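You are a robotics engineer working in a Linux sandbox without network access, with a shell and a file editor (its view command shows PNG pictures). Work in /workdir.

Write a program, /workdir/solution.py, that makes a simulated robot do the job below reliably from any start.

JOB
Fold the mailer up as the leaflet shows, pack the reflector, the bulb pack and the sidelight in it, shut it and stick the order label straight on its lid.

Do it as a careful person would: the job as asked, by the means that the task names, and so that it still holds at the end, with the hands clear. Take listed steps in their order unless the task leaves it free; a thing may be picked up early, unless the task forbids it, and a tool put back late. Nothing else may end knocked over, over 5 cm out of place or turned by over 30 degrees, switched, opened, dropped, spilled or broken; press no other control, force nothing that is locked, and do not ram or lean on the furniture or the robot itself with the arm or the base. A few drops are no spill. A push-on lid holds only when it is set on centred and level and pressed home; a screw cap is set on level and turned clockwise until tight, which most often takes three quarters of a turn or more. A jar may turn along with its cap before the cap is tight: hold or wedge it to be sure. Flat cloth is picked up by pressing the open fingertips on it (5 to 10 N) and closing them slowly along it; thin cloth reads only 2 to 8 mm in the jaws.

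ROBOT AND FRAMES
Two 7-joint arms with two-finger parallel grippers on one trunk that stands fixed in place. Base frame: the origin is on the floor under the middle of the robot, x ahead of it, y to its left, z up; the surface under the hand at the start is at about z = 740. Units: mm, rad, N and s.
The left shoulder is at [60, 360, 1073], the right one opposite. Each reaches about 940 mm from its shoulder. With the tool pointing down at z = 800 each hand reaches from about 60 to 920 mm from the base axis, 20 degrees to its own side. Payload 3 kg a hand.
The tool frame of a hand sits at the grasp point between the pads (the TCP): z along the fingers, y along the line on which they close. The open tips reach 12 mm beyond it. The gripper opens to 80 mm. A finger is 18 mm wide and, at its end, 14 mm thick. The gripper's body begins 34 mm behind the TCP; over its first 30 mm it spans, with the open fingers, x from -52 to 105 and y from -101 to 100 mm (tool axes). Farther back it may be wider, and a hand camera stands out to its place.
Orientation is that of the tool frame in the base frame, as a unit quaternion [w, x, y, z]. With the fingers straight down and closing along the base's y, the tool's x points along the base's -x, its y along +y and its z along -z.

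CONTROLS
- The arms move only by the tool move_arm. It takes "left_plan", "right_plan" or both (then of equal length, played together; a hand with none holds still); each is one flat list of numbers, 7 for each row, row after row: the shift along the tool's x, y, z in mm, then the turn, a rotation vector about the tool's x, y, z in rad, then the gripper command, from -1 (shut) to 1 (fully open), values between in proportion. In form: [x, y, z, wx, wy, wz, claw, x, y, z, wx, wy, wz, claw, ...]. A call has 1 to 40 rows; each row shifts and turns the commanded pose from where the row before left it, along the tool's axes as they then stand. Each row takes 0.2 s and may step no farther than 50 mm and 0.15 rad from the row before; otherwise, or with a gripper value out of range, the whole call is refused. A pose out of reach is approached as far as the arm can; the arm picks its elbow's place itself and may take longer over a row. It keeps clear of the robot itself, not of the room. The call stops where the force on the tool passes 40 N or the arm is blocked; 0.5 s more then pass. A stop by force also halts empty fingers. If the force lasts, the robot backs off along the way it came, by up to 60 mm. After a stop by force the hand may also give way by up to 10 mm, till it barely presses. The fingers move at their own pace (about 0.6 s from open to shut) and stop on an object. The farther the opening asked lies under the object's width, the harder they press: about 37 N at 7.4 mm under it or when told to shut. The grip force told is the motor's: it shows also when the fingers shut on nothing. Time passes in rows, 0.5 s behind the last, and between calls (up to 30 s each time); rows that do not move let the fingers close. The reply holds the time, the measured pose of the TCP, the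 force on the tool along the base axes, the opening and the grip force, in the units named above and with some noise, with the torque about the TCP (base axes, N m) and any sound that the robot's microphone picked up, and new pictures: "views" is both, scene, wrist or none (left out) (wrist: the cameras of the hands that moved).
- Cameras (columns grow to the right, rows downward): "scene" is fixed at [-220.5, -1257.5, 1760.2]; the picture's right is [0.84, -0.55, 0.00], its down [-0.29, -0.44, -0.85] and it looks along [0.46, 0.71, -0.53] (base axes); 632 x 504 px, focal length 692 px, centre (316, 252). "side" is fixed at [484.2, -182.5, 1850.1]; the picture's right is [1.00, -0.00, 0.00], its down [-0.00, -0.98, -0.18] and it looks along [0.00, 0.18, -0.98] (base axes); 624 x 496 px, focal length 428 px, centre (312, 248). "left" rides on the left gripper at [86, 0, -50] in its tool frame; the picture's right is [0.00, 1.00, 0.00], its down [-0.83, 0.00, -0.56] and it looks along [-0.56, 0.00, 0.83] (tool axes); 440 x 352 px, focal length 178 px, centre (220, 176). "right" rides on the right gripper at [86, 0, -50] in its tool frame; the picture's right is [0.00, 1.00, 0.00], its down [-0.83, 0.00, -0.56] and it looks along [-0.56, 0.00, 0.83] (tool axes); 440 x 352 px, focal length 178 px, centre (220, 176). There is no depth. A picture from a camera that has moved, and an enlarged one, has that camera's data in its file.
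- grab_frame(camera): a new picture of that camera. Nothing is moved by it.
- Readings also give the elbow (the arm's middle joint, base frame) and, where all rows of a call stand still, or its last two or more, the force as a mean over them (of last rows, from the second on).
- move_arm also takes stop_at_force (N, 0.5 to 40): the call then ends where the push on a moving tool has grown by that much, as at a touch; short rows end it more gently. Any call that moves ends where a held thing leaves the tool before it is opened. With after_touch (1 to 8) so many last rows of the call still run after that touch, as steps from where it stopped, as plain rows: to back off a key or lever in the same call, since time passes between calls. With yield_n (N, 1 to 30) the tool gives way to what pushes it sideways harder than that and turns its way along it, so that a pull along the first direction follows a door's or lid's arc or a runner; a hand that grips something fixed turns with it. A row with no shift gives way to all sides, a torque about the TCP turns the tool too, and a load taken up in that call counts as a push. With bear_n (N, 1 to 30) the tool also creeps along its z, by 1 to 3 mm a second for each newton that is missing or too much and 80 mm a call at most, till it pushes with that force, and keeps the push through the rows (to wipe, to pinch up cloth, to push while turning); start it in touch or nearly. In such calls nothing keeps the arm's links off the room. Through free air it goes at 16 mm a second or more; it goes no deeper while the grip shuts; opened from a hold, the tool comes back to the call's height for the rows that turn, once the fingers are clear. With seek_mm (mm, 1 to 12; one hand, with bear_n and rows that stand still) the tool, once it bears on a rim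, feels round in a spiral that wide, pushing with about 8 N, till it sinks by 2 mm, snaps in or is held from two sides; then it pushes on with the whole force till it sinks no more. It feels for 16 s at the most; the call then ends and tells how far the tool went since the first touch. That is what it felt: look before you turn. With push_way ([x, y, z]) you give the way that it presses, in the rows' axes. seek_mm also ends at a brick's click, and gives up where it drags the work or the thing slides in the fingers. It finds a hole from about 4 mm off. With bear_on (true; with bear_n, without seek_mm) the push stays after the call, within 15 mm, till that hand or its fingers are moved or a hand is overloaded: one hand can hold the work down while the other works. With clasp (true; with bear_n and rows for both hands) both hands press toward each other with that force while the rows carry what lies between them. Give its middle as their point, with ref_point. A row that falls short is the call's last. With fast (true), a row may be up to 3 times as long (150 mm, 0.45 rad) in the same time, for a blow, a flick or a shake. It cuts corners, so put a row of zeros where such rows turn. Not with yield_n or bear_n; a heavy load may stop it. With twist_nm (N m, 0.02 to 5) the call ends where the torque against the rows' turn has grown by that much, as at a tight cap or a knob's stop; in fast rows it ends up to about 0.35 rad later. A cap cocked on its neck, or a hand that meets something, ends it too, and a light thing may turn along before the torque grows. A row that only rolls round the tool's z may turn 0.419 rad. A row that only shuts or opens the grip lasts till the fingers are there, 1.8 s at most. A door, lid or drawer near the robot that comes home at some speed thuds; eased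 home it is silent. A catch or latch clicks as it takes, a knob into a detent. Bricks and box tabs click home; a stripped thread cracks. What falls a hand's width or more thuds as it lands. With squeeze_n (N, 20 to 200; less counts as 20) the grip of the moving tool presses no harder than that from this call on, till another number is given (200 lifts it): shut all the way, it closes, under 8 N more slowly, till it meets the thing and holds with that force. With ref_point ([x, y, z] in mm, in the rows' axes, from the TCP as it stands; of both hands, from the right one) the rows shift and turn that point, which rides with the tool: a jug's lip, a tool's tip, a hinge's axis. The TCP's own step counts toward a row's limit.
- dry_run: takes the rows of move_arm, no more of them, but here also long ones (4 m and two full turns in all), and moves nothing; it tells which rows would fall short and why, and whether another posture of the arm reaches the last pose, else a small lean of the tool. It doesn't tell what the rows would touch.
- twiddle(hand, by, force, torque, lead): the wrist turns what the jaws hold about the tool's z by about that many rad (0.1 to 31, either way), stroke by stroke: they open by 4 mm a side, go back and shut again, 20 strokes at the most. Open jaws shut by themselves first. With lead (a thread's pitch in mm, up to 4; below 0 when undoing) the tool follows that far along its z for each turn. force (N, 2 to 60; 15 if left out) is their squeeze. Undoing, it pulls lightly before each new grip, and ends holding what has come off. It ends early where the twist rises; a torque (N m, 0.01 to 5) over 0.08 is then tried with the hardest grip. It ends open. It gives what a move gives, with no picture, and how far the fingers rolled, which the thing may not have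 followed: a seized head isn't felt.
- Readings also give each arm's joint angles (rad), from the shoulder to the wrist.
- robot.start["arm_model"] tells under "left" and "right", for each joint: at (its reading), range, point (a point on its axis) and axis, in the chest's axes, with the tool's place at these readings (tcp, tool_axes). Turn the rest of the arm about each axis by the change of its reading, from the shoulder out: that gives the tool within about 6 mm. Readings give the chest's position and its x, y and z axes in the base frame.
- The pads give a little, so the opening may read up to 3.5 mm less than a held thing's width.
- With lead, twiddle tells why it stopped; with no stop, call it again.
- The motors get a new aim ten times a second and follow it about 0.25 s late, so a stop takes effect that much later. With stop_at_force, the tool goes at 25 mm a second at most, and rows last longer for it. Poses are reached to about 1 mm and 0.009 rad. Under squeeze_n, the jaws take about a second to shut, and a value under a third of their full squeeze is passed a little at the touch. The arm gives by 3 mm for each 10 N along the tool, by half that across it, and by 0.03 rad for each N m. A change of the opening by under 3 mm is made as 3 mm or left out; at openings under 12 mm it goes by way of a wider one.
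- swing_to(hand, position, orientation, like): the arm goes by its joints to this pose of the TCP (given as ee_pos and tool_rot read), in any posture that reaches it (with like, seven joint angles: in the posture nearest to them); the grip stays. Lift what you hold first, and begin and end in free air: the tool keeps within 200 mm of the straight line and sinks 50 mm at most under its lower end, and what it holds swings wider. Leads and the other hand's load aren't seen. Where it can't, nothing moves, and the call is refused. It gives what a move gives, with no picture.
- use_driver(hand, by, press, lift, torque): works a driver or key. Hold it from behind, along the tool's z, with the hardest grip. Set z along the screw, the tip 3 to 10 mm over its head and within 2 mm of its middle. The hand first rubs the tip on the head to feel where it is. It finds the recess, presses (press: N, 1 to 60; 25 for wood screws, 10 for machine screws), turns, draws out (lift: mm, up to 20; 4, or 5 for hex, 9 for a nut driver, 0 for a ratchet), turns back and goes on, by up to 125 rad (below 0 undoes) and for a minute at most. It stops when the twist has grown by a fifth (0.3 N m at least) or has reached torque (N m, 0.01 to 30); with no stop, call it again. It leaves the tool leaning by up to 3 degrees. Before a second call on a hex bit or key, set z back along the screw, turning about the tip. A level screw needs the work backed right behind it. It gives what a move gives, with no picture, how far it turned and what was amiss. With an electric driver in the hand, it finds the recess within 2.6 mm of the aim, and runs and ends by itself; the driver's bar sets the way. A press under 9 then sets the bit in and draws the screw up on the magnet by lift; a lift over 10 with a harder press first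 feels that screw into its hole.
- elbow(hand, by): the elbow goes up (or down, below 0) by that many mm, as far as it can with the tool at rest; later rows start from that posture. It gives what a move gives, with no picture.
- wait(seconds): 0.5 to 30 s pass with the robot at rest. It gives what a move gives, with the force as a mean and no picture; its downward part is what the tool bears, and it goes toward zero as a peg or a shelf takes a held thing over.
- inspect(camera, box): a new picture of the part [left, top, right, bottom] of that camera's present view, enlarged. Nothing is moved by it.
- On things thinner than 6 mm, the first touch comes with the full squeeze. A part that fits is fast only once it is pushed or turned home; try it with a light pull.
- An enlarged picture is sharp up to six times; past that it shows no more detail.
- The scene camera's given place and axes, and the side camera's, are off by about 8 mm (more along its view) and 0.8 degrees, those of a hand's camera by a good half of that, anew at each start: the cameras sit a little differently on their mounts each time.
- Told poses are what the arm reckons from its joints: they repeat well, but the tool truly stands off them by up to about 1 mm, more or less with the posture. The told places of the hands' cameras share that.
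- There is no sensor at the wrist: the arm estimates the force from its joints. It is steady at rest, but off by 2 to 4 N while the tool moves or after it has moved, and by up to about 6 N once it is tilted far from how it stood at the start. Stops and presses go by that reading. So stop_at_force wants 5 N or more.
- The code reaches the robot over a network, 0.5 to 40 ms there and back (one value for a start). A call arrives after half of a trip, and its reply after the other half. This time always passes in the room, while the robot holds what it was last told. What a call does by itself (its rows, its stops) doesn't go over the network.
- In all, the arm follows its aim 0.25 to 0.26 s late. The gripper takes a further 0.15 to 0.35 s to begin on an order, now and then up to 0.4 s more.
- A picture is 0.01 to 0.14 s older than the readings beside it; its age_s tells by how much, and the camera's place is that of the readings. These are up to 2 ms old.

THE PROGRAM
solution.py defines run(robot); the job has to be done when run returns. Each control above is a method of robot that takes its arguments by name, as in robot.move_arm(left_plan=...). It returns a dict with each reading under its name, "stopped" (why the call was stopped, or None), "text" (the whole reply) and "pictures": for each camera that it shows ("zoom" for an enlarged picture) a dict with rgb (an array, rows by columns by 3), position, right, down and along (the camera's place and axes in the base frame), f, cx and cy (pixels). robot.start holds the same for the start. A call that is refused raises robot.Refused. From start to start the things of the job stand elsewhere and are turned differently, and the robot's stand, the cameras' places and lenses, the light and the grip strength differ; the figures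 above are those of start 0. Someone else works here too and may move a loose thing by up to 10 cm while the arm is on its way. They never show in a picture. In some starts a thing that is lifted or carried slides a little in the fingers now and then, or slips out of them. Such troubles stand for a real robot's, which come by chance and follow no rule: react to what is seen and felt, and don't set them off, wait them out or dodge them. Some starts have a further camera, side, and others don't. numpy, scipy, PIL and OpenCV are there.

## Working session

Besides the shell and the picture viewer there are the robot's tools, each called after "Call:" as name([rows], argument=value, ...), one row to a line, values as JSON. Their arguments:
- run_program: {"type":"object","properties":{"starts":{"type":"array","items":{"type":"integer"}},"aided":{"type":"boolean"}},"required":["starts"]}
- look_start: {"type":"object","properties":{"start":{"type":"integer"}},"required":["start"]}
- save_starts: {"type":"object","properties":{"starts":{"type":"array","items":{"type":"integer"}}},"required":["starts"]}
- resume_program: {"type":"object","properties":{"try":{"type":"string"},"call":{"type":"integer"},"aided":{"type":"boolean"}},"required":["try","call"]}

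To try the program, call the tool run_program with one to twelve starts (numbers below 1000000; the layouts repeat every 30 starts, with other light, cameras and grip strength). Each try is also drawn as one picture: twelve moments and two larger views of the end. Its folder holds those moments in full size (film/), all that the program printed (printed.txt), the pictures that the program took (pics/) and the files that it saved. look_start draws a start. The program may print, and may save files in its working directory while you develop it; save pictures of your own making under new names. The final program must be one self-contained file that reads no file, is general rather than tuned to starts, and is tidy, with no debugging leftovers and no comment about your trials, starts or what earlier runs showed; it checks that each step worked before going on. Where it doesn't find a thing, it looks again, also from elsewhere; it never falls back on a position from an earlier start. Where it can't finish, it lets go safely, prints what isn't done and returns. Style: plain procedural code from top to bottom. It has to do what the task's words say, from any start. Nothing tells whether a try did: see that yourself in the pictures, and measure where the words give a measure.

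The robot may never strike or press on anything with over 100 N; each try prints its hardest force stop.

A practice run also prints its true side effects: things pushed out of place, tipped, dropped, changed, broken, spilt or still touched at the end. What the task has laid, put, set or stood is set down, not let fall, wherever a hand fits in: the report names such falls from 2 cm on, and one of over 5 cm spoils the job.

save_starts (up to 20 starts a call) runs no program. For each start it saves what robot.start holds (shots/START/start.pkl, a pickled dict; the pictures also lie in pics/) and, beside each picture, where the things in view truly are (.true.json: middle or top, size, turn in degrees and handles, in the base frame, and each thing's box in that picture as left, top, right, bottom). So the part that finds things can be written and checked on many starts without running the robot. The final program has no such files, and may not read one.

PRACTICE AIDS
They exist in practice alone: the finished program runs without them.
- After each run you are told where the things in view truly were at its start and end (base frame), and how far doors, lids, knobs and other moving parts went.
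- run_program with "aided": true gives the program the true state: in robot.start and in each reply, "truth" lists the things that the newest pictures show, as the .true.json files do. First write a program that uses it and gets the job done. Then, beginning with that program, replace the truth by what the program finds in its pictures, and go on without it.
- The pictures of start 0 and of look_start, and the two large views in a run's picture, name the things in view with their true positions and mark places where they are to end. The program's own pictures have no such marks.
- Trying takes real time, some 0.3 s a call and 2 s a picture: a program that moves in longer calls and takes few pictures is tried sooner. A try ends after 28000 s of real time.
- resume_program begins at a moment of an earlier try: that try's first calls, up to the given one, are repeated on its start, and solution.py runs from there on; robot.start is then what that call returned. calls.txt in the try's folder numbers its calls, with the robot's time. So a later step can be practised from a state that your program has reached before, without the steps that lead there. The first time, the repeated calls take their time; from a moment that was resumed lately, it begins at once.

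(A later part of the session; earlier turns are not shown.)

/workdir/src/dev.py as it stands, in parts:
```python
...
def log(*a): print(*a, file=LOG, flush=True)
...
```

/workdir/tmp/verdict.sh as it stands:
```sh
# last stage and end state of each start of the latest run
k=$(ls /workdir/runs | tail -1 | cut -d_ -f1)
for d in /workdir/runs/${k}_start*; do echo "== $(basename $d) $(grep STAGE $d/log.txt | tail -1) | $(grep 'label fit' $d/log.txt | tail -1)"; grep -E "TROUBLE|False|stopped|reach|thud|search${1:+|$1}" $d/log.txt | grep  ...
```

Call:
run_program(starts=[35,30,36,48,42,49,43], aided=true)

```text
start 35: the program ran to its end; ended at 855 s after 466 calls; force stops 0; side effects: none; picture: runs/086_start35/film.png
truly, at the start (base frame, mm): mailer middle [736.0, -32.0, 741.0], turned 77.0 degrees; reflector middle [559.0, 216.0, 748.0], turned -66.0 degrees; mailer inside top [732.0, -31.0, 743.0], turned 77.0 degrees; bulb pack middle [654.0, 229.0, 748.0], turned -29.0 degrees; sidelight middle [648.0, 339.0, 748.0], turned -18.0 degrees; order label middle [519.0, -300.0, 816.0], turned -99.0 degrees; label feeder middle [573.0, -308.0, 777.0], turned -99.0 degrees; mailer left back ear middle [632.0, -119.0, 741.0], turned to 0.0 degrees (shut 90.0, open 0.0); mailer left lid wing middle [553.0, -93.0, 741.0], turned to 0.0 degrees (shut 90.0, open 0.0); mailer left inner wall middle [694.0, -216.0, 741.0], turned to -0.0 degrees (shut 90.0, open 0.0); mailer left wall top middle [701.0, -183.0, 741.0], turned to -0.0 degrees (shut 90.0, open 0.0); mailer left outer wall middle [709.0, -149.0, 741.0], turned to -0.0 degrees (shut 90.0, open 0.0); mailer back wall middle [655.0, -13.0, 741.0], turned to -0.0 degrees (shut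 90.0, open 0.0); mailer lid middle [576.0, 5.0, 741.0], turned to -0.0 degrees (shut 90.0, open 0.0); mailer left front ear middle [791.0, -155.0, 741.0], turned to -0.0 degrees (shut 90.0, open 0.0); mailer tuck flap middle [500.0, 22.0, 741.0], turned to -0.0 degrees (shut 90.0, open 0.0)
truly, at the end (base frame, mm): order label middle [576.0, 127.0, 804.0], turned -89.0 degrees; label feeder middle [573.0, -307.0, 777.0], turned -99.0 degrees; mailer left wall top middle [575.0, 234.0, 804.0], turned to 94.8 degrees (shut 90.0, open 0.0); mailer right wall top middle [572.0, 63.0, 804.0], turned to 93.6 degrees (shut 90.0, open 0.0); mailer left outer wall middle [575.0, 237.0, 773.0], turned to 89.6 degrees (shut 90.0, open 0.0); mailer right outer wall middle [572.0, 60.0, 773.0], turned to 89.6 degrees (shut 90.0, open 0.0); mailer right lid wing middle [574.0, 71.0, 779.0], turned to 89.0 degrees (shut 90.0, open 0.0); mailer left lid wing middle [577.0, 224.0, 779.0], turned to 92.3 degrees (shut 90.0, open 0.0); mailer left inner wall middle [575.0, 230.0, 773.0], turned to 84.5 degrees (shut 90.0, open 0.0); mailer right inner wall middle [572.0, 67.0, 773.0], turned to 85.8 degrees (shut 90.0, open 0.0); mailer lid middle [574.0, 148.0, 802.0], turned to 91.5 degrees (shut 90.0, open 0.0); mailer front wall middle [522.0, 149.0, 773.0], turned to 89.4 degrees (shut 90.0, open 0.0); mailer back wall middle [625.0, 147.0, 773.0], turned to 91.0 degrees (shut 90.0, open 0.0)
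truly, parts that move: mailer left back ear turns from 90 (shut) to 0 (open) degrees: 0 at the start, -6.7 to 137.7 on the way, 89.5 at the end; mailer left lid wing turns from 90 (shut) to 0 (open) degrees: 0 at the start, -0.3 to 155.8 on the way, 92.3 at the end; mailer left inner wall turns from 90 (shut) to 0 (open) degrees: -0 at the start, -0 to 111.2 on the way, 84.5 at the end; mailer left wall top turns from 90 (shut) to 0 (open) degrees: -0 at the start, -0.4 to 94.9 on the way, 94.8 at the end; mailer left outer wall turns from 90 (shut) to 0 (open) degrees: -0 at the start, -6.7 to 90.5 on the way, 89.6 at the end; mailer back wall turns from 90 (shut) to 0 (open) degrees: -0 at the start, -0 to 139.5 on the way, 91 at the end; mailer lid turns from 90 (shut) to 0 (open) degrees: -0 at the start, -2 to 91.5 on the way, 91.5 at the end; mailer left front ear turns from 90 (shut) to 0 (open) degrees: -0 at the start, -13.7 to 155.1 on the way, 89.4 at the end

start 30: the program ran to its end; ended at 811 s after 443 calls; force stops 0; side effects: none; picture: runs/086_start30/film.png
truly, at the start (base frame, mm): mailer middle [680.0, -102.0, 741.0], turned 58.0 degrees; reflector middle [828.0, 241.0, 748.0], turned -78.0 degrees; mailer inside top [676.0, -99.0, 743.0], turned 58.0 degrees; bulb pack middle [605.0, 161.0, 748.0], turned 3.0 degrees; sidelight middle [576.0, 297.0, 748.0], turned 163.0 degrees; order label middle [521.0, -353.0, 816.0], turned -121.0 degrees; mailer left wall top middle [598.0, -233.0, 741.0], turned to -0.0 degrees (shut 90.0, open 0.0); mailer left outer wall middle [617.0, -204.0, 741.0], turned to -0.0 degrees (shut 90.0, open 0.0); mailer left inner wall middle [580.0, -262.0, 741.0], turned to -0.0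 degrees (shut 90.0, open 0.0); mailer left back ear middle [554.0, -150.0, 741.0], turned to 0.0 degrees (shut 90.0, open 0.0); label feeder middle [567.0, -380.0, 777.0], turned -121.0 degrees; mailer left lid wing middle [487.0, -100.0, 741.0], turned to 0.0 degrees (shut 90.0, open 0.0); mailer left front ear middle [692.0, -236.0, 741.0], turned to -0.0 degrees (shut 90.0, open 0.0); mailer back wall middle [609.0, -58.0, 741.0], turned to -0.0 degrees (shut 90.0, open 0.0); mailer lid middle [540.0, -15.0, 741.0], turned to -0.0 degrees (shut 90.0, open 0.0); mailer front wall middle [750.0, -145.0, 741.0], turned to 0.0 degrees (shut 90.0, open 0.0)
truly, at the end (base frame, mm): order label middle [574.0, 77.0, 804.0], turned -89.0 degrees; label feeder middle [567.0, -380.0, 777.0], turned -121.0 degrees; mailer right wall top middle [573.0, 14.0, 805.0], turned to 87.9 degrees (shut 90.0, open 0.0); mailer left wall top middle [575.0, 184.0, 804.0], turned to 94.8 degrees (shut 90.0, open 0.0); mailer right outer wall middle [573.0, 10.0, 773.0], turned to 89.6 degrees (shut 90.0, open 0.0); mailer left outer wall middle [575.0, 187.0, 773.0], turned to 89.6 degrees (shut 90.0, open 0.0); mailer right inner wall middle [573.0, 17.0, 774.0], turned to 91.5 degrees (shut 90.0, open 0.0); mailer left lid wing middle [576.0, 175.0, 779.0], turned to 91.9 degrees (shut 90.0, open 0.0); mailer left inner wall middle [575.0, 180.0, 773.0], turned to 84.6 degrees (shut 90.0, open 0.0); mailer lid middle [574.0, 99.0, 802.0], turned to 91.5 degrees (shut 90.0, open 0.0); mailer front wall middle [522.0, 99.0, 773.0], turned to 89.3 degrees (shut 90.0, open 0.0); mailer back wall middle [625.0, 98.0, 773.0], turned to 91.1 degrees (shut 90.0, open 0.0)
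truly, parts that move: mailer left wall top turns from 90 (shut) to 0 (open) degrees: -0 at the start, -0.3 to 98.2 on the way, 94.8 at the end; mailer left outer wall turns from 90 (shut) to 0 (open) degrees: -0 at the start, -0.2 to 90.5 on the way, 89.6 at the end; mailer left inner wall turns from 90 (shut) to 0 (open) degrees: -0 at the start, -0 to 114.1 on the way, 84.6 at the end; mailer left back ear turns from 90 (shut) to 0 (open) degrees: 0 at the start, -5.5 to 138.6 on the way, 89.5 at the end; mailer left lid wing turns from 90 (shut) to 0 (open) degrees: 0 at the start, 0 to 158.2 on the way, 91.9 at the end; mailer left front ear turns from 90 (shut) to 0 (open) degrees: -0 at the start, -24.2 to 156.1 on the way, 89.4 at the end; mailer back wall turns from 90 (shut) to 0 (open) degrees: -0 at the start, -0 to 138.4 on the way, 91.1 at the end; mailer lid turns from 90 (shut) to 0 (open) degrees: -0 at the start, -0 to 91.5 on the way, 91.5 at the end

start 36: the program ran to its end; ended at 841 s after 449 calls; force stops 0; side effects: none; picture: runs/086_start36/film.png
truly, at the start (base frame, mm): mailer middle [423.0, -80.0, 741.0], turned -105.0 degrees; reflector middle [368.0, 369.0, 748.0], turned 151.0 degrees; mailer inside top [427.0, -81.0, 743.0], turned -105.0 degrees; bulb pack middle [605.0, 141.0, 748.0], turned -56.0 degrees; sidelight middle [350.0, 199.0, 748.0], turned 51.0 degrees; order label middle [562.0, -411.0, 816.0], turned -88.0 degrees; mailer tuck flap middle [657.0, -141.0, 741.0], turned to -0.0 degrees (shut 90.0, open 0.0); mailer lid middle [582.0, -122.0, 741.0], turned to -0.0 degrees (shut 90.0, open 0.0); mailer right lid wing middle [556.0, -218.0, 741.0], turned to 0.0 degrees (shut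 90.0, open 0.0); mailer back wall middle [503.0, -101.0, 741.0], turned to -0.0 degrees (shut 90.0, open 0.0); leaflet middle [810.0, 13.0, 873.0], turned -93.0 degrees; mailer right back ear middle [474.0, -204.0, 741.0], turned to 0.0 degrees (shut 90.0, open 0.0); mailer left lid wing middle [607.0, -25.0, 741.0], turned to 0.0 degrees (shut 90.0, open 0.0); label feeder middle [616.0, -409.0, 777.0], turned -88.0 degrees; mailer left back ear middle [529.0, 4.0, 741.0], turned to 0.0 degrees (shut 90.0, open 0.0); mailer left inner wall middle [471.0, 103.0, 741.0], turned to -0.0 degrees (shut 90.0, open 0.0)
truly, at the end (base frame, mm): order label middle [499.0, 15.0, 804.0], turned -89.0 degrees; label feeder middle [616.0, -408.0, 777.0], turned -88.0 degrees; mailer left wall top middle [496.0, 121.0, 804.0], turned to 93.5 degrees (shut 90.0, open 0.0); mailer right wall top middle [497.0, -49.0, 804.0], turned to 94.2 degrees (shut 90.0, open 0.0); mailer left outer wall middle [496.0, 124.0, 773.0], turned to 89.6 degrees (shut 90.0, open 0.0); mailer right outer wall middle [497.0, -53.0, 773.0], turned to 89.6 degrees (shut 90.0, open 0.0); mailer left lid wing middle [498.0, 112.0, 779.0], turned to 92.2 degrees (shut 90.0, open 0.0); mailer right lid wing middle [499.0, -41.0, 779.0], turned to 90.1 degrees (shut 90.0, open 0.0); mailer left inner wall middle [496.0, 117.0, 773.0], turned to 85.8 degrees (shut 90.0, open 0.0); mailer right inner wall middle [497.0, -45.0, 773.0], turned to 85.1 degrees (shut 90.0, open 0.0); mailer lid middle [497.0, 36.0, 802.0], turned to 91.5 degrees (shut 90.0, open 0.0); mailer front wall middle [445.0, 36.0, 773.0], turned to 89.3 degrees (shut 90.0, open 0.0); mailer back wall middle [548.0, 36.0, 773.0],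 turned to 91.1 degrees (shut 90.0, open 0.0)
truly, parts that move: mailer tuck flap turns from 90 (shut) to 0 (open) degrees: -0 at the start, -0 to 118.2 on the way, 88.1 at the end; mailer lid turns from 90 (shut) to 0 (open) degrees: -0 at the start, -2.1 to 91.5 on the way, 91.5 at the end; mailer right lid wing turns from 90 (shut) to 0 (open) degrees: 0 at the start, -0.4 to 151.6 on the way, 90.1 at the end; mailer back wall turns from 90 (shut) to 0 (open) degrees: -0 at the start, -0 to 139.2 on the way, 91.1 at the end; mailer right back ear turns from 90 (shut) to 0 (open) degrees: 0 at the start, -6.7 to 138.9 on the way, 89.5 at the end; mailer left lid wing turns from 90 (shut) to 0 (open) degrees: 0 at the start, 0 to 156.5 on the way, 92.2 at the end; mailer left back ear turns from 90 (shut) to 0 (open) degrees: 0 at the start, -6.7 to 140.4 on the way, 89.5 at the end; mailer left inner wall turns from 90 (shut) to 0 (open) degrees: -0 at the start, -0 to 111 on the way, 85.8 at the end

start 48: the program ran to its end; ended at 846 s after 459 calls; force stops 0; side effects: none; picture: runs/086_start48/film.png
truly, at the start (base frame, mm): mailer middle [429.0, -202.0, 741.0], turned -112.0 degrees; reflector middle [427.0, 118.0, 748.0], turned -20.0 degrees; mailer inside top [433.0, -204.0, 743.0], turned -112.0 degrees; bulb pack middle [483.0, 233.0, 748.0], turned -99.0 degrees; sidelight middle [592.0, 110.0, 748.0], turned -41.0 degrees; order label middle [542.0, -474.0, 816.0], turned -70.0 degrees; mailer right back ear middle [465.0, -332.0, 741.0], turned to 0.0 degrees (shut 90.0, open 0.0); mailer right outer wall middle [384.0, -314.0, 741.0], turned to -0.0 degrees (shut 90.0, open 0.0); mailer right wall top middle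 [372.0, -346.0, 741.0], turned to -0.0 degrees (shut 90.0, open 0.0); mailer back wall middle [506.0, -233.0, 741.0], turned to -0.0 degrees (shut 90.0, open 0.0); mailer right lid wing middle [544.0, -356.0, 741.0], turned to 0.0 degrees (shut 90.0, open 0.0); mailer right inner wall middle [359.0, -378.0, 741.0], turned to -0.0 degrees (shut 90.0, open 0.0); mailer right front ear middle [313.0, -272.0, 741.0], turned to -0.0 degrees (shut 90.0, open 0.0); mailer lid middle [582.0, -264.0, 741.0], turned to -0.0 degrees (shut 90.0, open 0.0); mailer front wall middle [352.0, -172.0, 741.0], turned to 0.0 degrees (shut 90.0, open 0.0); label feeder middle [592.0, -455.0, 777.0], turned -70.0 degrees
truly, at the end (base frame, mm): order label middle [509.0, -9.0, 804.0], turned -84.0 degrees; label feeder middle [592.0, -455.0, 777.0], turned -70.0 degrees; mailer left wall top middle [500.0, 97.0, 804.0], turned to 92.0 degrees (shut 90.0, open 0.0); mailer right wall top middle [511.0, -73.0, 804.0], turned to 91.7 degrees (shut 90.0, open 0.0); mailer left outer wall middle [500.0, 100.0, 773.0], turned to 89.6 degrees (shut 90.0, open 0.0); mailer right outer wall middle [512.0, -76.0, 773.0], turned to 89.6 degrees (shut 90.0, open 0.0); mailer right lid wing middle [513.0, -65.0, 779.0], turned to 89.0 degrees (shut 90.0, open 0.0); mailer left lid wing middle [503.0, 88.0, 779.0], turned to 92.8 degrees (shut 90.0, open 0.0); mailer left inner wall middle [501.0, 93.0, 774.0], turned to 87.4 degrees (shut 90.0, open 0.0); mailer right inner wall middle [511.0, -69.0, 774.0], turned to 87.6 degrees (shut 90.0, open 0.0); mailer lid middle [507.0, 12.0, 802.0], turned to 91.5 degrees (shut 90.0, open 0.0); mailer front wall middle [454.0, 9.0, 773.0], turned to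 89.6 degrees (shut 90.0, open 0.0); mailer back wall middle [557.0, 15.0, 773.0], turned to 90.8 degrees (shut 90.0, open 0.0)
truly, parts that move: mailer right back ear turns from 90 (shut) to 0 (open) degrees: 0 at the start, -6 to 136.5 on the way, 89.4 at the end; mailer right outer wall turns from 90 (shut) to 0 (open) degrees: -0 at the start, -0 to 90.4 on the way, 89.6 at the end; mailer right wall top turns from 90 (shut) to 0 (open) degrees: -0 at the start, -0 to 98.4 on the way, 91.7 at the end; mailer back wall turns from 90 (shut) to 0 (open) degrees: -0 at the start, -0 to 138.7 on the way, 90.8 at the end; mailer right lid wing turns from 90 (shut) to 0 (open) degrees: 0 at the start, -1.5 to 147.5 on the way, 89 at the end; mailer right inner wall turns from 90 (shut) to 0 (open) degrees: -0 at the start, -0 to 119.4 on the way, 87.6 at the end; mailer right front ear turns from 90 (shut) to 0 (open) degrees: -0 at the start, -19.8 to 156.4 on the way, 89.4 at the end; mailer lid turns from 90 (shut) to 0 (open) degrees: -0 at the start, -0 to 91.5 on the way, 91.5 at the end

start 42: the program ran to its end; ended at 805 s after 432 calls; force stops 2, the hardest at 40 N; side effects: none; picture: runs/086_start42/film.png
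truly, at the start (base frame, mm): mailer middle [507.0, 13.0, 741.0], turned 124.0 degrees; reflector middle [366.0, 320.0, 748.0], turned -39.0 degrees; mailer inside top [504.0, 10.0, 743.0], turned 124.0 degrees; bulb pack middle [612.0, 308.0, 748.0], turned 22.0 degrees; sidelight middle [506.0, 276.0, 748.0], turned 109.0 degrees; order label middle [361.0, -458.0, 816.0], turned -97.0 degrees; mailer left wall top middle [595.0, -115.0, 741.0], turned to -0.0 degrees (shut 90.0, open 0.0); mailer left inner wall middle [614.0, -143.0, 741.0], turned to -0.0 degrees (shut 90.0, open 0.0); mailer left outer wall middle [575.0, -86.0, 741.0], turned to -0.0 degrees (shut 90.0, open 0.0); mailer left front ear middle [635.0, -30.0, 741.0], turned to -0.0 degrees (shut 90.0, open 0.0); mailer left back ear middle [501.0, -122.0, 741.0], turned to 0.0 degrees (shut 90.0, open 0.0); leaflet middle [847.0, -78.0, 873.0], turned -74.0 degrees; mailer front wall middle [575.0, 59.0, 741.0], turned to 0.0 degrees (shut 90.0, open 0.0); mailer back wall middle [438.0, -34.0, 741.0], turned to -0.0 degrees (shut 90.0, open 0.0); mailer left lid wing middle [428.0, -163.0, 741.0], turned to 0.0 degrees (shut 90.0, open 0.0); mailer lid middle [371.0, -80.0, 741.0], turned to -0.0 degrees (shut 90.0, open 0.0)
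truly, at the end (base frame, mm): order label middle [501.0, -18.0, 804.0], turned -86.0 degrees; label feeder middle [414.0, -465.0, 777.0], turned -97.0 degrees; mailer right wall top middle [503.0, -81.0, 805.0], turned to 88.7 degrees (shut 90.0, open 0.0); mailer left wall top middle [496.0, 90.0, 804.0], turned to 94.8 degrees (shut 90.0, open 0.0); mailer left outer wall middle [496.0, 93.0, 773.0], turned to 89.6 degrees (shut 90.0, open 0.0); mailer right outer wall middle [503.0, -84.0, 773.0], turned to 89.6 degrees (shut 90.0, open 0.0); mailer right lid wing middle [505.0, -72.0, 779.0], turned to 89.4 degrees (shut 90.0, open 0.0); mailer right inner wall middle [503.0, -77.0, 774.0], turned to 90.7 degrees (shut 90.0, open 0.0); mailer left lid wing middle [498.0, 81.0, 779.0], turned to 92.8 degrees (shut 90.0, open 0.0); mailer left inner wall middle [497.0, 86.0, 773.0], turned to 84.5 degrees (shut 90.0, open 0.0); mailer lid middle [500.0, 5.0, 802.0], turned to 91.5 degrees (shut 90.0, open 0.0); mailer front wall middle [448.0, 3.0, 773.0], turned to 89.3 degrees (shut 90.0, open 0.0); mailer back wall middle [551.0, 7.0, 773.0], turned to 91.0 degrees (shut 90.0, open 0.0)
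truly, parts that move: mailer left wall top turns from 90 (shut) to 0 (open) degrees: -0 at the start, -0.3 to 97.8 on the way, 94.8 at the end; mailer left inner wall turns from 90 (shut) to 0 (open) degrees: -0 at the start, -0 to 117.5 on the way, 84.5 at the end; mailer left outer wall turns from 90 (shut) to 0 (open) degrees: -0 at the start, -5.3 to 90.5 on the way, 89.6 at the end; mailer left front ear turns from 90 (shut) to 0 (open) degrees: -0 at the start, -19.5 to 155.9 on the way, 89.4 at the end; mailer left back ear turns from 90 (shut) to 0 (open) degrees: 0 at the start, -1.9 to 140.2 on the way, 89.5 at the end; mailer front wall turns from 90 (shut) to 0 (open) degrees: 0 at the start, 0 to 143.5 on the way, 89.3 at the end; mailer back wall turns from 90 (shut) to 0 (open) degrees: -0 at the start, -0 to 135.9 on the way, 91 at the end; mailer left lid wing turns from 90 (shut) to 0 (open) degrees: 0 at the start, 0 to 158.5 on the way, 92.8 at the end

start 49: the program ran to its end; ended at 849 s after 444 calls; force stops 0; side effects: none; picture: runs/086_start49/film.png
truly, at the start (base frame, mm): mailer middle [407.0, -74.0, 741.0], turned -70.0 degrees; reflector middle [372.0, 265.0, 748.0], turned -122.0 degrees; mailer inside top [411.0, -73.0, 743.0], turned -70.0 degrees; bulb pack middle [559.0, 163.0, 748.0], turned 118.0 degrees; sidelight middle [461.0, 371.0, 748.0], turned 71.0 degrees; order label middle [567.0, -335.0, 816.0], turned -122.0 degrees; mailer right lid wing middle [596.0, -112.0, 741.0], turned to 0.0 degrees (shut 90.0, open 0.0); mailer right back ear middle [520.0, -147.0, 741.0], turned to 0.0 degrees (shut 90.0, open 0.0); mailer lid middle [562.0, -18.0, 741.0], turned to -0.0 degrees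 (shut 90.0, open 0.0); mailer back wall middle [485.0, -46.0, 741.0], turned to -0.0 degrees (shut 90.0, open 0.0); mailer right outer wall middle [448.0, -187.0, 741.0], turned to -0.0 degrees (shut 90.0, open 0.0); mailer right wall top middle [460.0, -220.0, 741.0], turned to -0.0 degrees (shut 90.0, open 0.0); mailer tuck flap middle [635.0, 8.0, 741.0], turned to -0.0 degrees (shut 90.0, open 0.0); mailer right inner wall middle [471.0, -252.0, 741.0], turned to -0.0 degrees (shut 90.0, open 0.0); label feeder middle [613.0, -363.0, 777.0], turned -122.0 degrees; mailer left lid wing middle [527.0, 76.0, 741.0], turned to 0.0 degrees (shut 90.0, open 0.0)
truly, at the end (base frame, mm): order label middle [497.0, 96.0, 804.0], turned -87.0 degrees; label feeder middle [613.0, -363.0, 777.0], turned -122.0 degrees; mailer left wall top middle [493.0, 203.0, 804.0], turned to 94.8 degrees (shut 90.0, open 0.0); mailer right wall top middle [496.0, 33.0, 805.0], turned to 87.9 degrees (shut 90.0, open 0.0); mailer left outer wall middle [493.0, 206.0, 773.0], turned to 89.6 degrees (shut 90.0, open 0.0); mailer right outer wall middle [496.0, 29.0, 773.0], turned to 89.6 degrees (shut 90.0, open 0.0); mailer left lid wing middle [495.0, 194.0, 779.0], turned to 93.0 degrees (shut 90.0, open 0.0); mailer left inner wall middle [493.0, 199.0, 773.0], turned to 84.5 degrees (shut 90.0, open 0.0); mailer right lid wing middle [497.0, 40.0, 779.0], turned to 89.1 degrees (shut 90.0, open 0.0); mailer right inner wall middle [496.0, 36.0, 774.0], turned to 91.5 degrees (shut 90.0, open 0.0); mailer lid middle [495.0, 118.0, 802.0], turned to 91.5 degrees (shut 90.0, open 0.0); mailer front wall middle [443.0, 117.0, 773.0], turned to 89.4 degrees (shut 90.0, open 0.0)
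truly, parts that move: mailer right lid wing turns from 90 (shut) to 0 (open) degrees: 0 at the start, -1.2 to 153.5 on the way, 89.1 at the end; mailer right back ear turns from 90 (shut) to 0 (open) degrees: 0 at the start, -5.7 to 138.1 on the way, 89.5 at the end; mailer lid turns from 90 (shut) to 0 (open) degrees: -0 at the start, -1.4 to 91.5 on the way, 91.5 at the end; mailer back wall turns from 90 (shut) to 0 (open) degrees: -0 at the start, -0 to 138.5 on the way, 91 at the end; mailer right outer wall turns from 90 (shut) to 0 (open) degrees: -0 at the start, -0 to 90.4 on the way, 89.6 at the end; mailer right wall top turns from 90 (shut) to 0 (open) degrees: -0 at the start, -0 to 98.1 on the way, 87.9 at the end; mailer tuck flap turns from 90 (shut) to 0 (open) degrees: -0 at the start, -0 to 117.6 on the way, 88.1 at the end; mailer right inner wall turns from 90 (shut) to 0 (open) degrees: -0 at the start, -0 to 119.1 on the way, 91.5 at the end

start 43: the program ran to its end; ended at 861 s after 459 calls; force stops 0; side effects: none; picture: runs/086_start43/film.png
truly, at the start (base frame, mm): mailer middle [638.0, -58.0, 741.0], turned -180.0 degrees; reflector middle [595.0, 225.0, 748.0], turned 28.0 degrees; mailer inside top [638.0, -62.0, 743.0], turned -180.0 degrees; bulb pack middle [730.0, 257.0, 748.0], turned -164.0 degrees; sidelight middle [542.0, 378.0, 748.0], turned 48.0 degrees; order label middle [521.0, -472.0, 816.0], turned -78.0 degrees; mailer right back ear middle [531.0, -140.0, 741.0], turned to 0.0 degrees (shut 90.0, open 0.0); mailer right lid wing middle [538.0, -222.0, 741.0], turned to 0.0 degrees (shut 90.0, open 0.0); mailer back wall middle [638.0, -141.0, 741.0], turned to -0.0 degrees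 (shut 90.0, open 0.0); mailer right outer wall middle [518.0, -58.0, 741.0], turned to -0.0 degrees (shut 90.0, open 0.0); mailer lid middle [638.0, -222.0, 741.0], turned to -0.0 degrees (shut 90.0, open 0.0); mailer right wall top middle [483.0, -58.0, 741.0], turned to -0.0 degrees (shut 90.0, open 0.0); mailer right inner wall middle [449.0, -58.0, 741.0], turned to -0.0 degrees (shut 90.0, open 0.0); mailer tuck flap middle [638.0, -300.0, 741.0], turned to -0.0 degrees (shut 90.0, open 0.0); mailer right front ear middle [531.0, 23.0, 741.0], turned to -0.0 degrees (shut 90.0, open 0.0); mailer left back ear middle [746.0, -139.0, 741.0], turned to 0.0 degrees (shut 90.0, open 0.0)
truly, at the end (base frame, mm): order label middle [520.0, -20.0, 804.0], turned -88.0 degrees; label feeder middle [574.0, -461.0, 777.0], turned -78.0 degrees; mailer left wall top middle [517.0, 87.0, 804.0], turned to 94.8 degrees (shut 90.0, open 0.0); mailer right wall top middle [519.0, -83.0, 805.0], turned to 89.3 degrees (shut 90.0, open 0.0); mailer left outer wall middle [517.0, 90.0, 773.0], turned to 89.6 degrees (shut 90.0, open 0.0); mailer right outer wall middle [519.0, -87.0, 773.0], turned to 89.6 degrees (shut 90.0, open 0.0); mailer left inner wall middle [518.0, 83.0, 773.0], turned to 84.6 degrees (shut 90.0, open 0.0); mailer right lid wing middle [521.0, -75.0, 779.0], turned to 90.0 degrees (shut 90.0, open 0.0); mailer left lid wing middle [519.0, 78.0, 779.0], turned to 93.5 degrees (shut 90.0, open 0.0); mailer right inner wall middle [519.0, -79.0, 774.0], turned to 90.0 degrees (shut 90.0, open 0.0); mailer lid middle [519.0, 2.0, 802.0], turned to 91.5 degrees (shut 90.0, open 0.0); mailer front wall middle [466.0, 1.0, 773.0], turned to 89.4 degrees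 (shut 90.0, open 0.0); mailer back wall middle [569.0, 2.0, 773.0], turned to 91.0 degrees (shut 90.0, open 0.0)
truly, parts that move: mailer right back ear turns from 90 (shut) to 0 (open) degrees: 0 at the start, -5 to 139.4 on the way, 89.4 at the end; mailer right lid wing turns from 90 (shut) to 0 (open) degrees: 0 at the start, -1.2 to 155.1 on the way, 90 at the end; mailer back wall turns from 90 (shut) to 0 (open) degrees: -0 at the start, -0 to 138.1 on the way, 91 at the end; mailer right outer wall turns from 90 (shut) to 0 (open) degrees: -0 at the start, -0 to 90.4 on the way, 89.6 at the end; mailer lid turns from 90 (shut) to 0 (open) degrees: -0 at the start, -0 to 91.5 on the way, 91.5 at the end; mailer right wall top turns from 90 (shut) to 0 (open) degrees: -0 at the start, -0 to 98.2 on the way, 89.3 at the end; mailer right inner wall turns from 90 (shut) to 0 (open) degrees: -0 at the start, -0 to 118.7 on the way, 90 at the end; mailer tuck flap turns from 90 (shut) to 0 (open) degrees: -0 at the start, -0.1 to 114.3 on the way, 88.1 at the end
```

```bash
cd /workdir; W=130 sh tmp/verdict.sh "FAILED"; for d in runs/08[56]_start*; do echo "$d $(grep ' goods' $d/log.txt | tail -1 | sed 's/array//g; s/  */ /g' | cut -c1-150) $(grep 'held label' $d/log.txt | tail -1)"; done;  grep "lab#" runs/086_start48/log.txt | sed 's/array//g'
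```

```text
== 086_start30 STAGE the label True |   label fit [-0.3 -1.8  1.3] 0.74
  search reflector [572. 140.   0.] 0.8968059
  search bulb pack [572.  56.   0.] 0.78341013
  search sidelight [576. 104. -10.] 0.745098
== 086_start35 STAGE the label True |   label fit [ 1.1 -2.2  2. ] 0.66
  search reflector [576. 188.   0.] 0.8771499
  search bulb pack [572. 104.   0.] 0.70046085
  search sidelight [576. 152. -10.] 0.8235294
== 086_start36 STAGE the label True |   label fit [ 0.8 -1.3  1.2] 0.66
  search reflector [500.  80.   0.] 0.91154784
  search bulb pack [500.  -8.   0.] 0.8110599
  search sidelight [500.  40. -10.] 0.8300653
== 086_start42 STAGE the label True |   label fit [-0.4 -3.4  1.6] 0.57
  search sidelight [504. 404. -10.] 0.7908497
#44 t65 l p 26 290 3 e -0.1 -0.3 -4.2 F -1 4 4 w10 STOP 7 (left hand): force at 40 
#44 t65 r p 25 -134 1 e 0.8 0.3 -2.0 F 1 -1 1 w0 STOP 7 (left hand): force at 40 
#45 t65 l p 26 290 1 e 0.0 0.3 1.9 F -1 0 1 w0 STOP 1 (left hand): force at 40 
#45 t65 r p 25 -134 1 e 0.2 0.2 -0.5 F 1 -1 0 w0 STOP 1 (left hand): force at 40 
  search reflector [496.  48.   0.] 0.8574939
  search bulb pack [500. -40.   0.] 0.7050691
  search sidelight [504.   8. -10.] 0.72549015
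== 086_start43 STAGE the label True |   label fit [ 0.2 -2.4  2. ] 0.72
  search reflector [516.  44.   0.] 0.93120384
  search bulb pack [516. -44.   0.] 0.8110599
  search sidelight [516.   8. -10.] 0.8039216
== 086_start48 STAGE the label True |   label fit [-0.1 -1.   1.9] 0.7
  search reflector [924.  76. -90.] 0.25307122
  search reflector [436. 128. -10.] 0.7962084
#219 t476 l p -87 -5 31 e -1.1 -1.3 -4.3 F -2 2 -0 w18 q 1.4 0.6 -0.7 2.3 0.3 0.4 0.5  left hand OOR: row 1 (row 1: the arm can't 
#260 t550 r p 87 -4 32 e 1.0 -2.3 -5.1 F 0 0 1 w18 q 1.5 0.7 -0.7 2.3 0.4 0.5 0.5  right hand OOR: row 1 (row 1: the arm can't tak
  search reflector [504.  52.   0.] 0.8869779
  search bulb pack [504. -40.   0.] 0.6175115
  search sidelight [504.  12. -10.] 0.738562
== 086_start49 STAGE the label True |   label fit [ 0.5 -2.1  1.6] 0.49
  search reflector [496. 160.   0.] 0.91154784
  search bulb pack [496.  76.   0.] 0.8064516
  search sidelight [492. 124. -10.] 0.745098
runs/085_start12  goods r (([-44., 4., 11.]), 88, 0) b (([38., 7., 11.]), 90, 0) s (([-6., 5., 11.]), -92, 0)   held label [ 0.8  0.9 -0.9] 0.9
runs/085_start18  goods r (([-45., 5., 11.]), 89, 0) b (([38., 8., 11.]), 90, 0) s (([-6., 7., 11.]), 88, 0)   held label [-0.1  2.  -0.3] 0.88
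runs/085_start19  goods r (([-44., 2., 11.]), -90, 0) b (([39., 5., 11.]), -90, 0) s (([-6., 4., 11.]), -91, 0)   held label [-0.6 -0.2 -0.3] 0.91
runs/085_start35  
runs/085_start44  goods r (([-45., 5., 11.]), 89, 0) b (([39., 7., 11.]), -90, 0) s (([-6., 6., 11.]), -91, 0)   held label [-1.6  1.9 -0.8] 0.88
runs/085_start47  goods r (([-44., 3., 11.]), 90, 0) b (([39., 6., 11.]), 90, 0) s (([-4., 5., 11.]), 87, 0)   held label [-0.2  0.6 -0.2] 0.91
runs/086_start30  goods r (([-44., 4., 11.]), 90, 0) b (([38., 8., 11.]), 90, 0) s (([-6., 6., 11.]), -91, 0)   held label [1.2 0.8 0.1] 0.88
runs/086_start35  goods r (([-44., 3., 11.]), 90, 0) b (([38., 7., 11.]), 90, 0) s (([-6., 6., 11.]), 89, 0)   held label [-0.5  1.3  0.1] 0.88
runs/086_start36  goods r (([-45., 2., 11.]), -90, 0) b (([39., 7., 11.]), 90, 0) s (([-6., 6., 11.]), 90, 0)   held label [-0.2  1.4 -0.2] 0.91
runs/086_start42  goods r (([-44., 3., 11.]), 88, 0) b (([39., 4., 11.]), 90, 0) s (([-6., 6., 11.]), -91, 0)   held label [ 1.3  2.1 -0.8] 0.88
runs/086_start43  goods r (([-45., 2., 11.]), 89, 0) b (([39., 5., 11.]), -90, 0) s (([-6., 3., 11.]), 89, 0)   held label [-0.2  2.  -0.3] 0.91
runs/086_start48  goods r (([-45., 4., 11.]), 90, 0) b (([39., 5., 11.]), 90, 0) s (([-6., 5., 11.]), 89, 0)   held label [-0.8  0.3 -0.5] 0.91
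runs/086_start49  goods r (([-45., 3., 11.]), -90, 0) b (([38., 5., 11.]), -90, 0) s (([-6., 4., 11.]), -91, 0)   held label [-0.5 -0.2 -1.7] 0.79
   lab#422 ([541.0, -472.0, 822.0], -70.0, (([486.,   4.,  82.]), 16, 0), [815.0, 829.0])
   lab#425 ([543.0, -477.0, 860.0], -69.0, (([491.,   5., 120.]), 17, 36), [837.0, 883.0])
   lab#432 ([507.0, -2.0, 840.0], -86.0, (([ 14.,  -1., 100.]), 0, 36), [817.0, 863.0])
   lab#436 ([509.0, -4.0, 818.0], -85.0, (([16.,  1., 78.]), 1, 20), [803.0, 833.0])
   lab#440 ([508.0, -4.0, 818.0], -86.0, (([16.,  0., 78.]), 0, 33), [803.0, 833.0])
   lab#444 ([509.0, -9.0, 805.0], -84.0, (([21.,  1., 65.]), 2, 2), [803.0, 806.0])
   lab#451 ([509.0, -9.0, 804.0], -84.0, (([21.,  1., 64.]), 2, 2), [803.0, 806.0])
```

View /workdir/runs/086_start48/film.png

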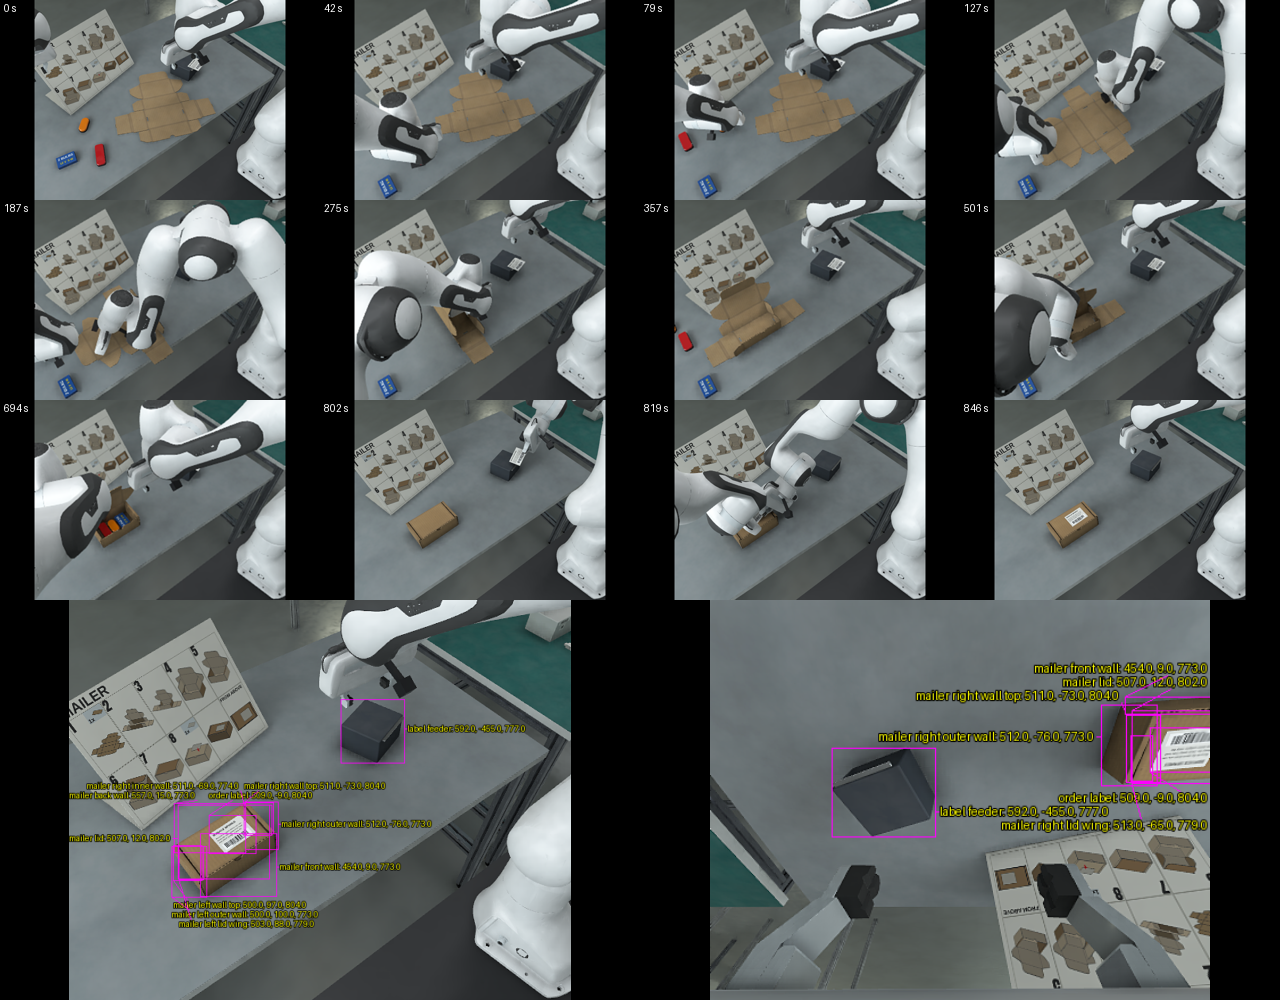

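```bash
cd /workdir; python3 - <<'E'
import glob,re
for d in sorted(glob.glob('runs/07[4-9]_*')+glob.glob('runs/08[0-6]_*')):
    if d in('runs/084_start12','runs/084_start18'): continue
    try: L=open(d+'/log.txt').read().split('\n')
    except: continue
    st=''
    for i,l in enumerate(L):
        if l.startswith('STAGE'): st=l[6:26]
        m=re.search(r'stopped in row \d+ \((\w)\w+ hand\): the (force|arm)',l)
        if m and l.split()[2]==m.group(1):
            nxt=[x for x in L[i+1:i+6] if 'table' in x]
            print(d[5:],'after',st,'|',re.sub(r'stopped in row (\d+).*limit at','row \\1 at',l)[:90],'TABLE' if nxt else '')
E
```

```text
074_start14 after the front wall True | #75 t134 l p 40 331 1 e 0.2 -0.9 -1.8 F 1 -0 -1 w80 row 4 at 40  TABLE
074_start5 after the front wall True | #121 t224 r p -188 1 5 e -0.5 -1.1 -7.6 F -1 -0 2 w66 row 28 at 4 
075_start2 after  | #45 t66 r p 26 290 1 e 0.1 0.1 -2.0 F 0 1 -0 w10 row 4 at 40 TABLE
075_start2 after the left side wall F | #227 t505 l p -90 -5 87 e 14.6 -0.8 -13.4 F -3 -3 10 w49 row 28 at 45 
075_start2 after the left side wall F | #228 t506 l p -90 -4 87 e 15.2 -0.9 -12.6 F -2 -1 11 w49 row 2 at 44  
075_start2 after the left side wall F | #229 t507 l p -89 -3 85 e 14.3 -2.4 -11.0 F -3 -1 8 w49 row 2 at 47  
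075_start3 after  | #59 t79 r p 32 -106 7 e 5.8 14.9 -1.6 F 0 1 1 w0 row 4 at 40 
075_start6 after  | #47 t73 r p 27 -133 1 e -0.8 -0.6 -1.7 F 2 3 -0 w10 row 4 at 40 TABLE
080_start1 after  | #50 t85 r p 152 78 1 e -0.0 -0.1 -2.1 F 1 0 2 w10 row 4 at 40 TABLE
080_start1 after  | #51 t86 r p 152 78 1 e 0.0 0.2 -2.0 F 0 -1 1 w0 row 3 at 40 TABLE
080_start1 after  | #77 t134 r p -49 -174 1 e -0.8 0.4 -1.9 F -1 -0 -0 w80 row 4 at 40 TABLE
080_start11 after  | #49 t81 l p 151 79 0 e 1.1 -0.6 -1.5 F -0 0 0 w0 row 4 at 40  TABLE
080_start2 after  | #69 t110 l p 25 290 0 e 0.5 -0.5 -1.7 F 0 -2 1 w10 row 4 at 40  TABLE
080_start7 after  | #86 t151 r p -49 -174 1 e -1.3 0.6 -1.7 F -1 -2 0 w80 row 5 at 40 TABLE
081_start2 after  | #232 t511 l p -88 -4 88 e 12.9 -1.1 -13.9 F -1 1 10 w48 row 28 at 41 
081_start2 after  | #233 t512 l p -90 -4 87 e 14.7 -1.6 -12.7 F -3 -2 9 w48 row 2 at 48  
081_start2 after  | #234 t513 l p -89 -3 86 e 14.0 -2.1 -11.9 F -2 -2 10 w48 row 2 at 46  
081_start2 after  | #255 t554 l p -85 -5 87 e 10.0 -0.8 -13.1 F -0 1 7 w48 row 28 at 42 
081_start2 after  | #256 t555 l p -82 -5 87 e 7.1 -0.7 -12.4 F -0 -3 8 w40 row 2 at 54  
081_start2 after  | #257 t556 l p -83 -4 87 e 8.4 -1.3 -12.3 F -2 0 6 w42 row 2 at 53  
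082_start2 after  | #235 t523 l p -71 -3 58 e -2.4 -5.8 -19.4 F 2 0 3 w34 row 14 at 41 
082_start2 after  | #236 t524 l p -73 -2 57 e 0.0 -6.4 -18.6 F 1 1 3 w34 row 2 at 43  
082_start2 after  | #237 t525 l p -74 -2 57 e 1.0 -6.5 -18.4 F 1 2 5 w34 row 2 at 45  
082_start2 after  | #268 t594 l p -74 -7 54 e 1.4 -1.6 -15.6 F 3 1 4 w34 row 14 at 41 
082_start2 after  | #269 t596 l p -78 -5 52 e 4.6 -4.0 -13.6 F -0 2 7 w33 row 2 at 40  
082_start2 after  | #272 t603 l p -79 -3 51 e 3.8 -5.5 -18.1 F -3 1 8 w30 row 3 at 40  
082_start2 after  | #273 t604 l p -78 -3 47 e 1.8 -4.7 -16.6 F 1 0 1 w38 row 3 at 41  
084_start13 after making room True | #44 t65 r p -69 229 7 e -18.3 -8.3 -1.5 F 2 -1 6 w0 row 14 at 4 
084_start16 after making room True | #64 t96 r p 87 -100 7 e 7.2 4.4 -1.4 F 1 0 1 w0 row 12 at 4 
084_start16 after making room True | #71 t106 r p 26 -134 4 e 0.0 0.4 -4.7 F -1 1 1 w5 row 7 at 40 TABLE
084_start16 after making room True | #72 t107 r p 26 -135 1 e -0.2 0.5 2.3 F 1 3 2 w0 row 1 at 40 TABLE
084_start16 after the front wall True | #118 t217 r p -187 1 4 e -1.0 -0.8 -5.9 F 2 1 2 w66 row 28 at 4 
084_start17 after making room True | #60 t88 l p 26 290 1 e -0.3 -0.6 -1.2 F -1 1 0 w10 row 6 at 40  TABLE
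085_start18 after making room True | #64 t108 r p 44 -34 7 e 2.3 15.2 -2.3 F -0 1 -3 w10 row 13 at 4 
086_start42 after making room True | #44 t65 l p 26 290 3 e -0.1 -0.3 -4.2 F -1 4 4 w10 row 7 at 40  TABLE
086_start42 after making room True | #45 t65 l p 26 290 1 e 0.0 0.3 1.9 F -1 0 1 w0 row 1 at 40  TABLE
```

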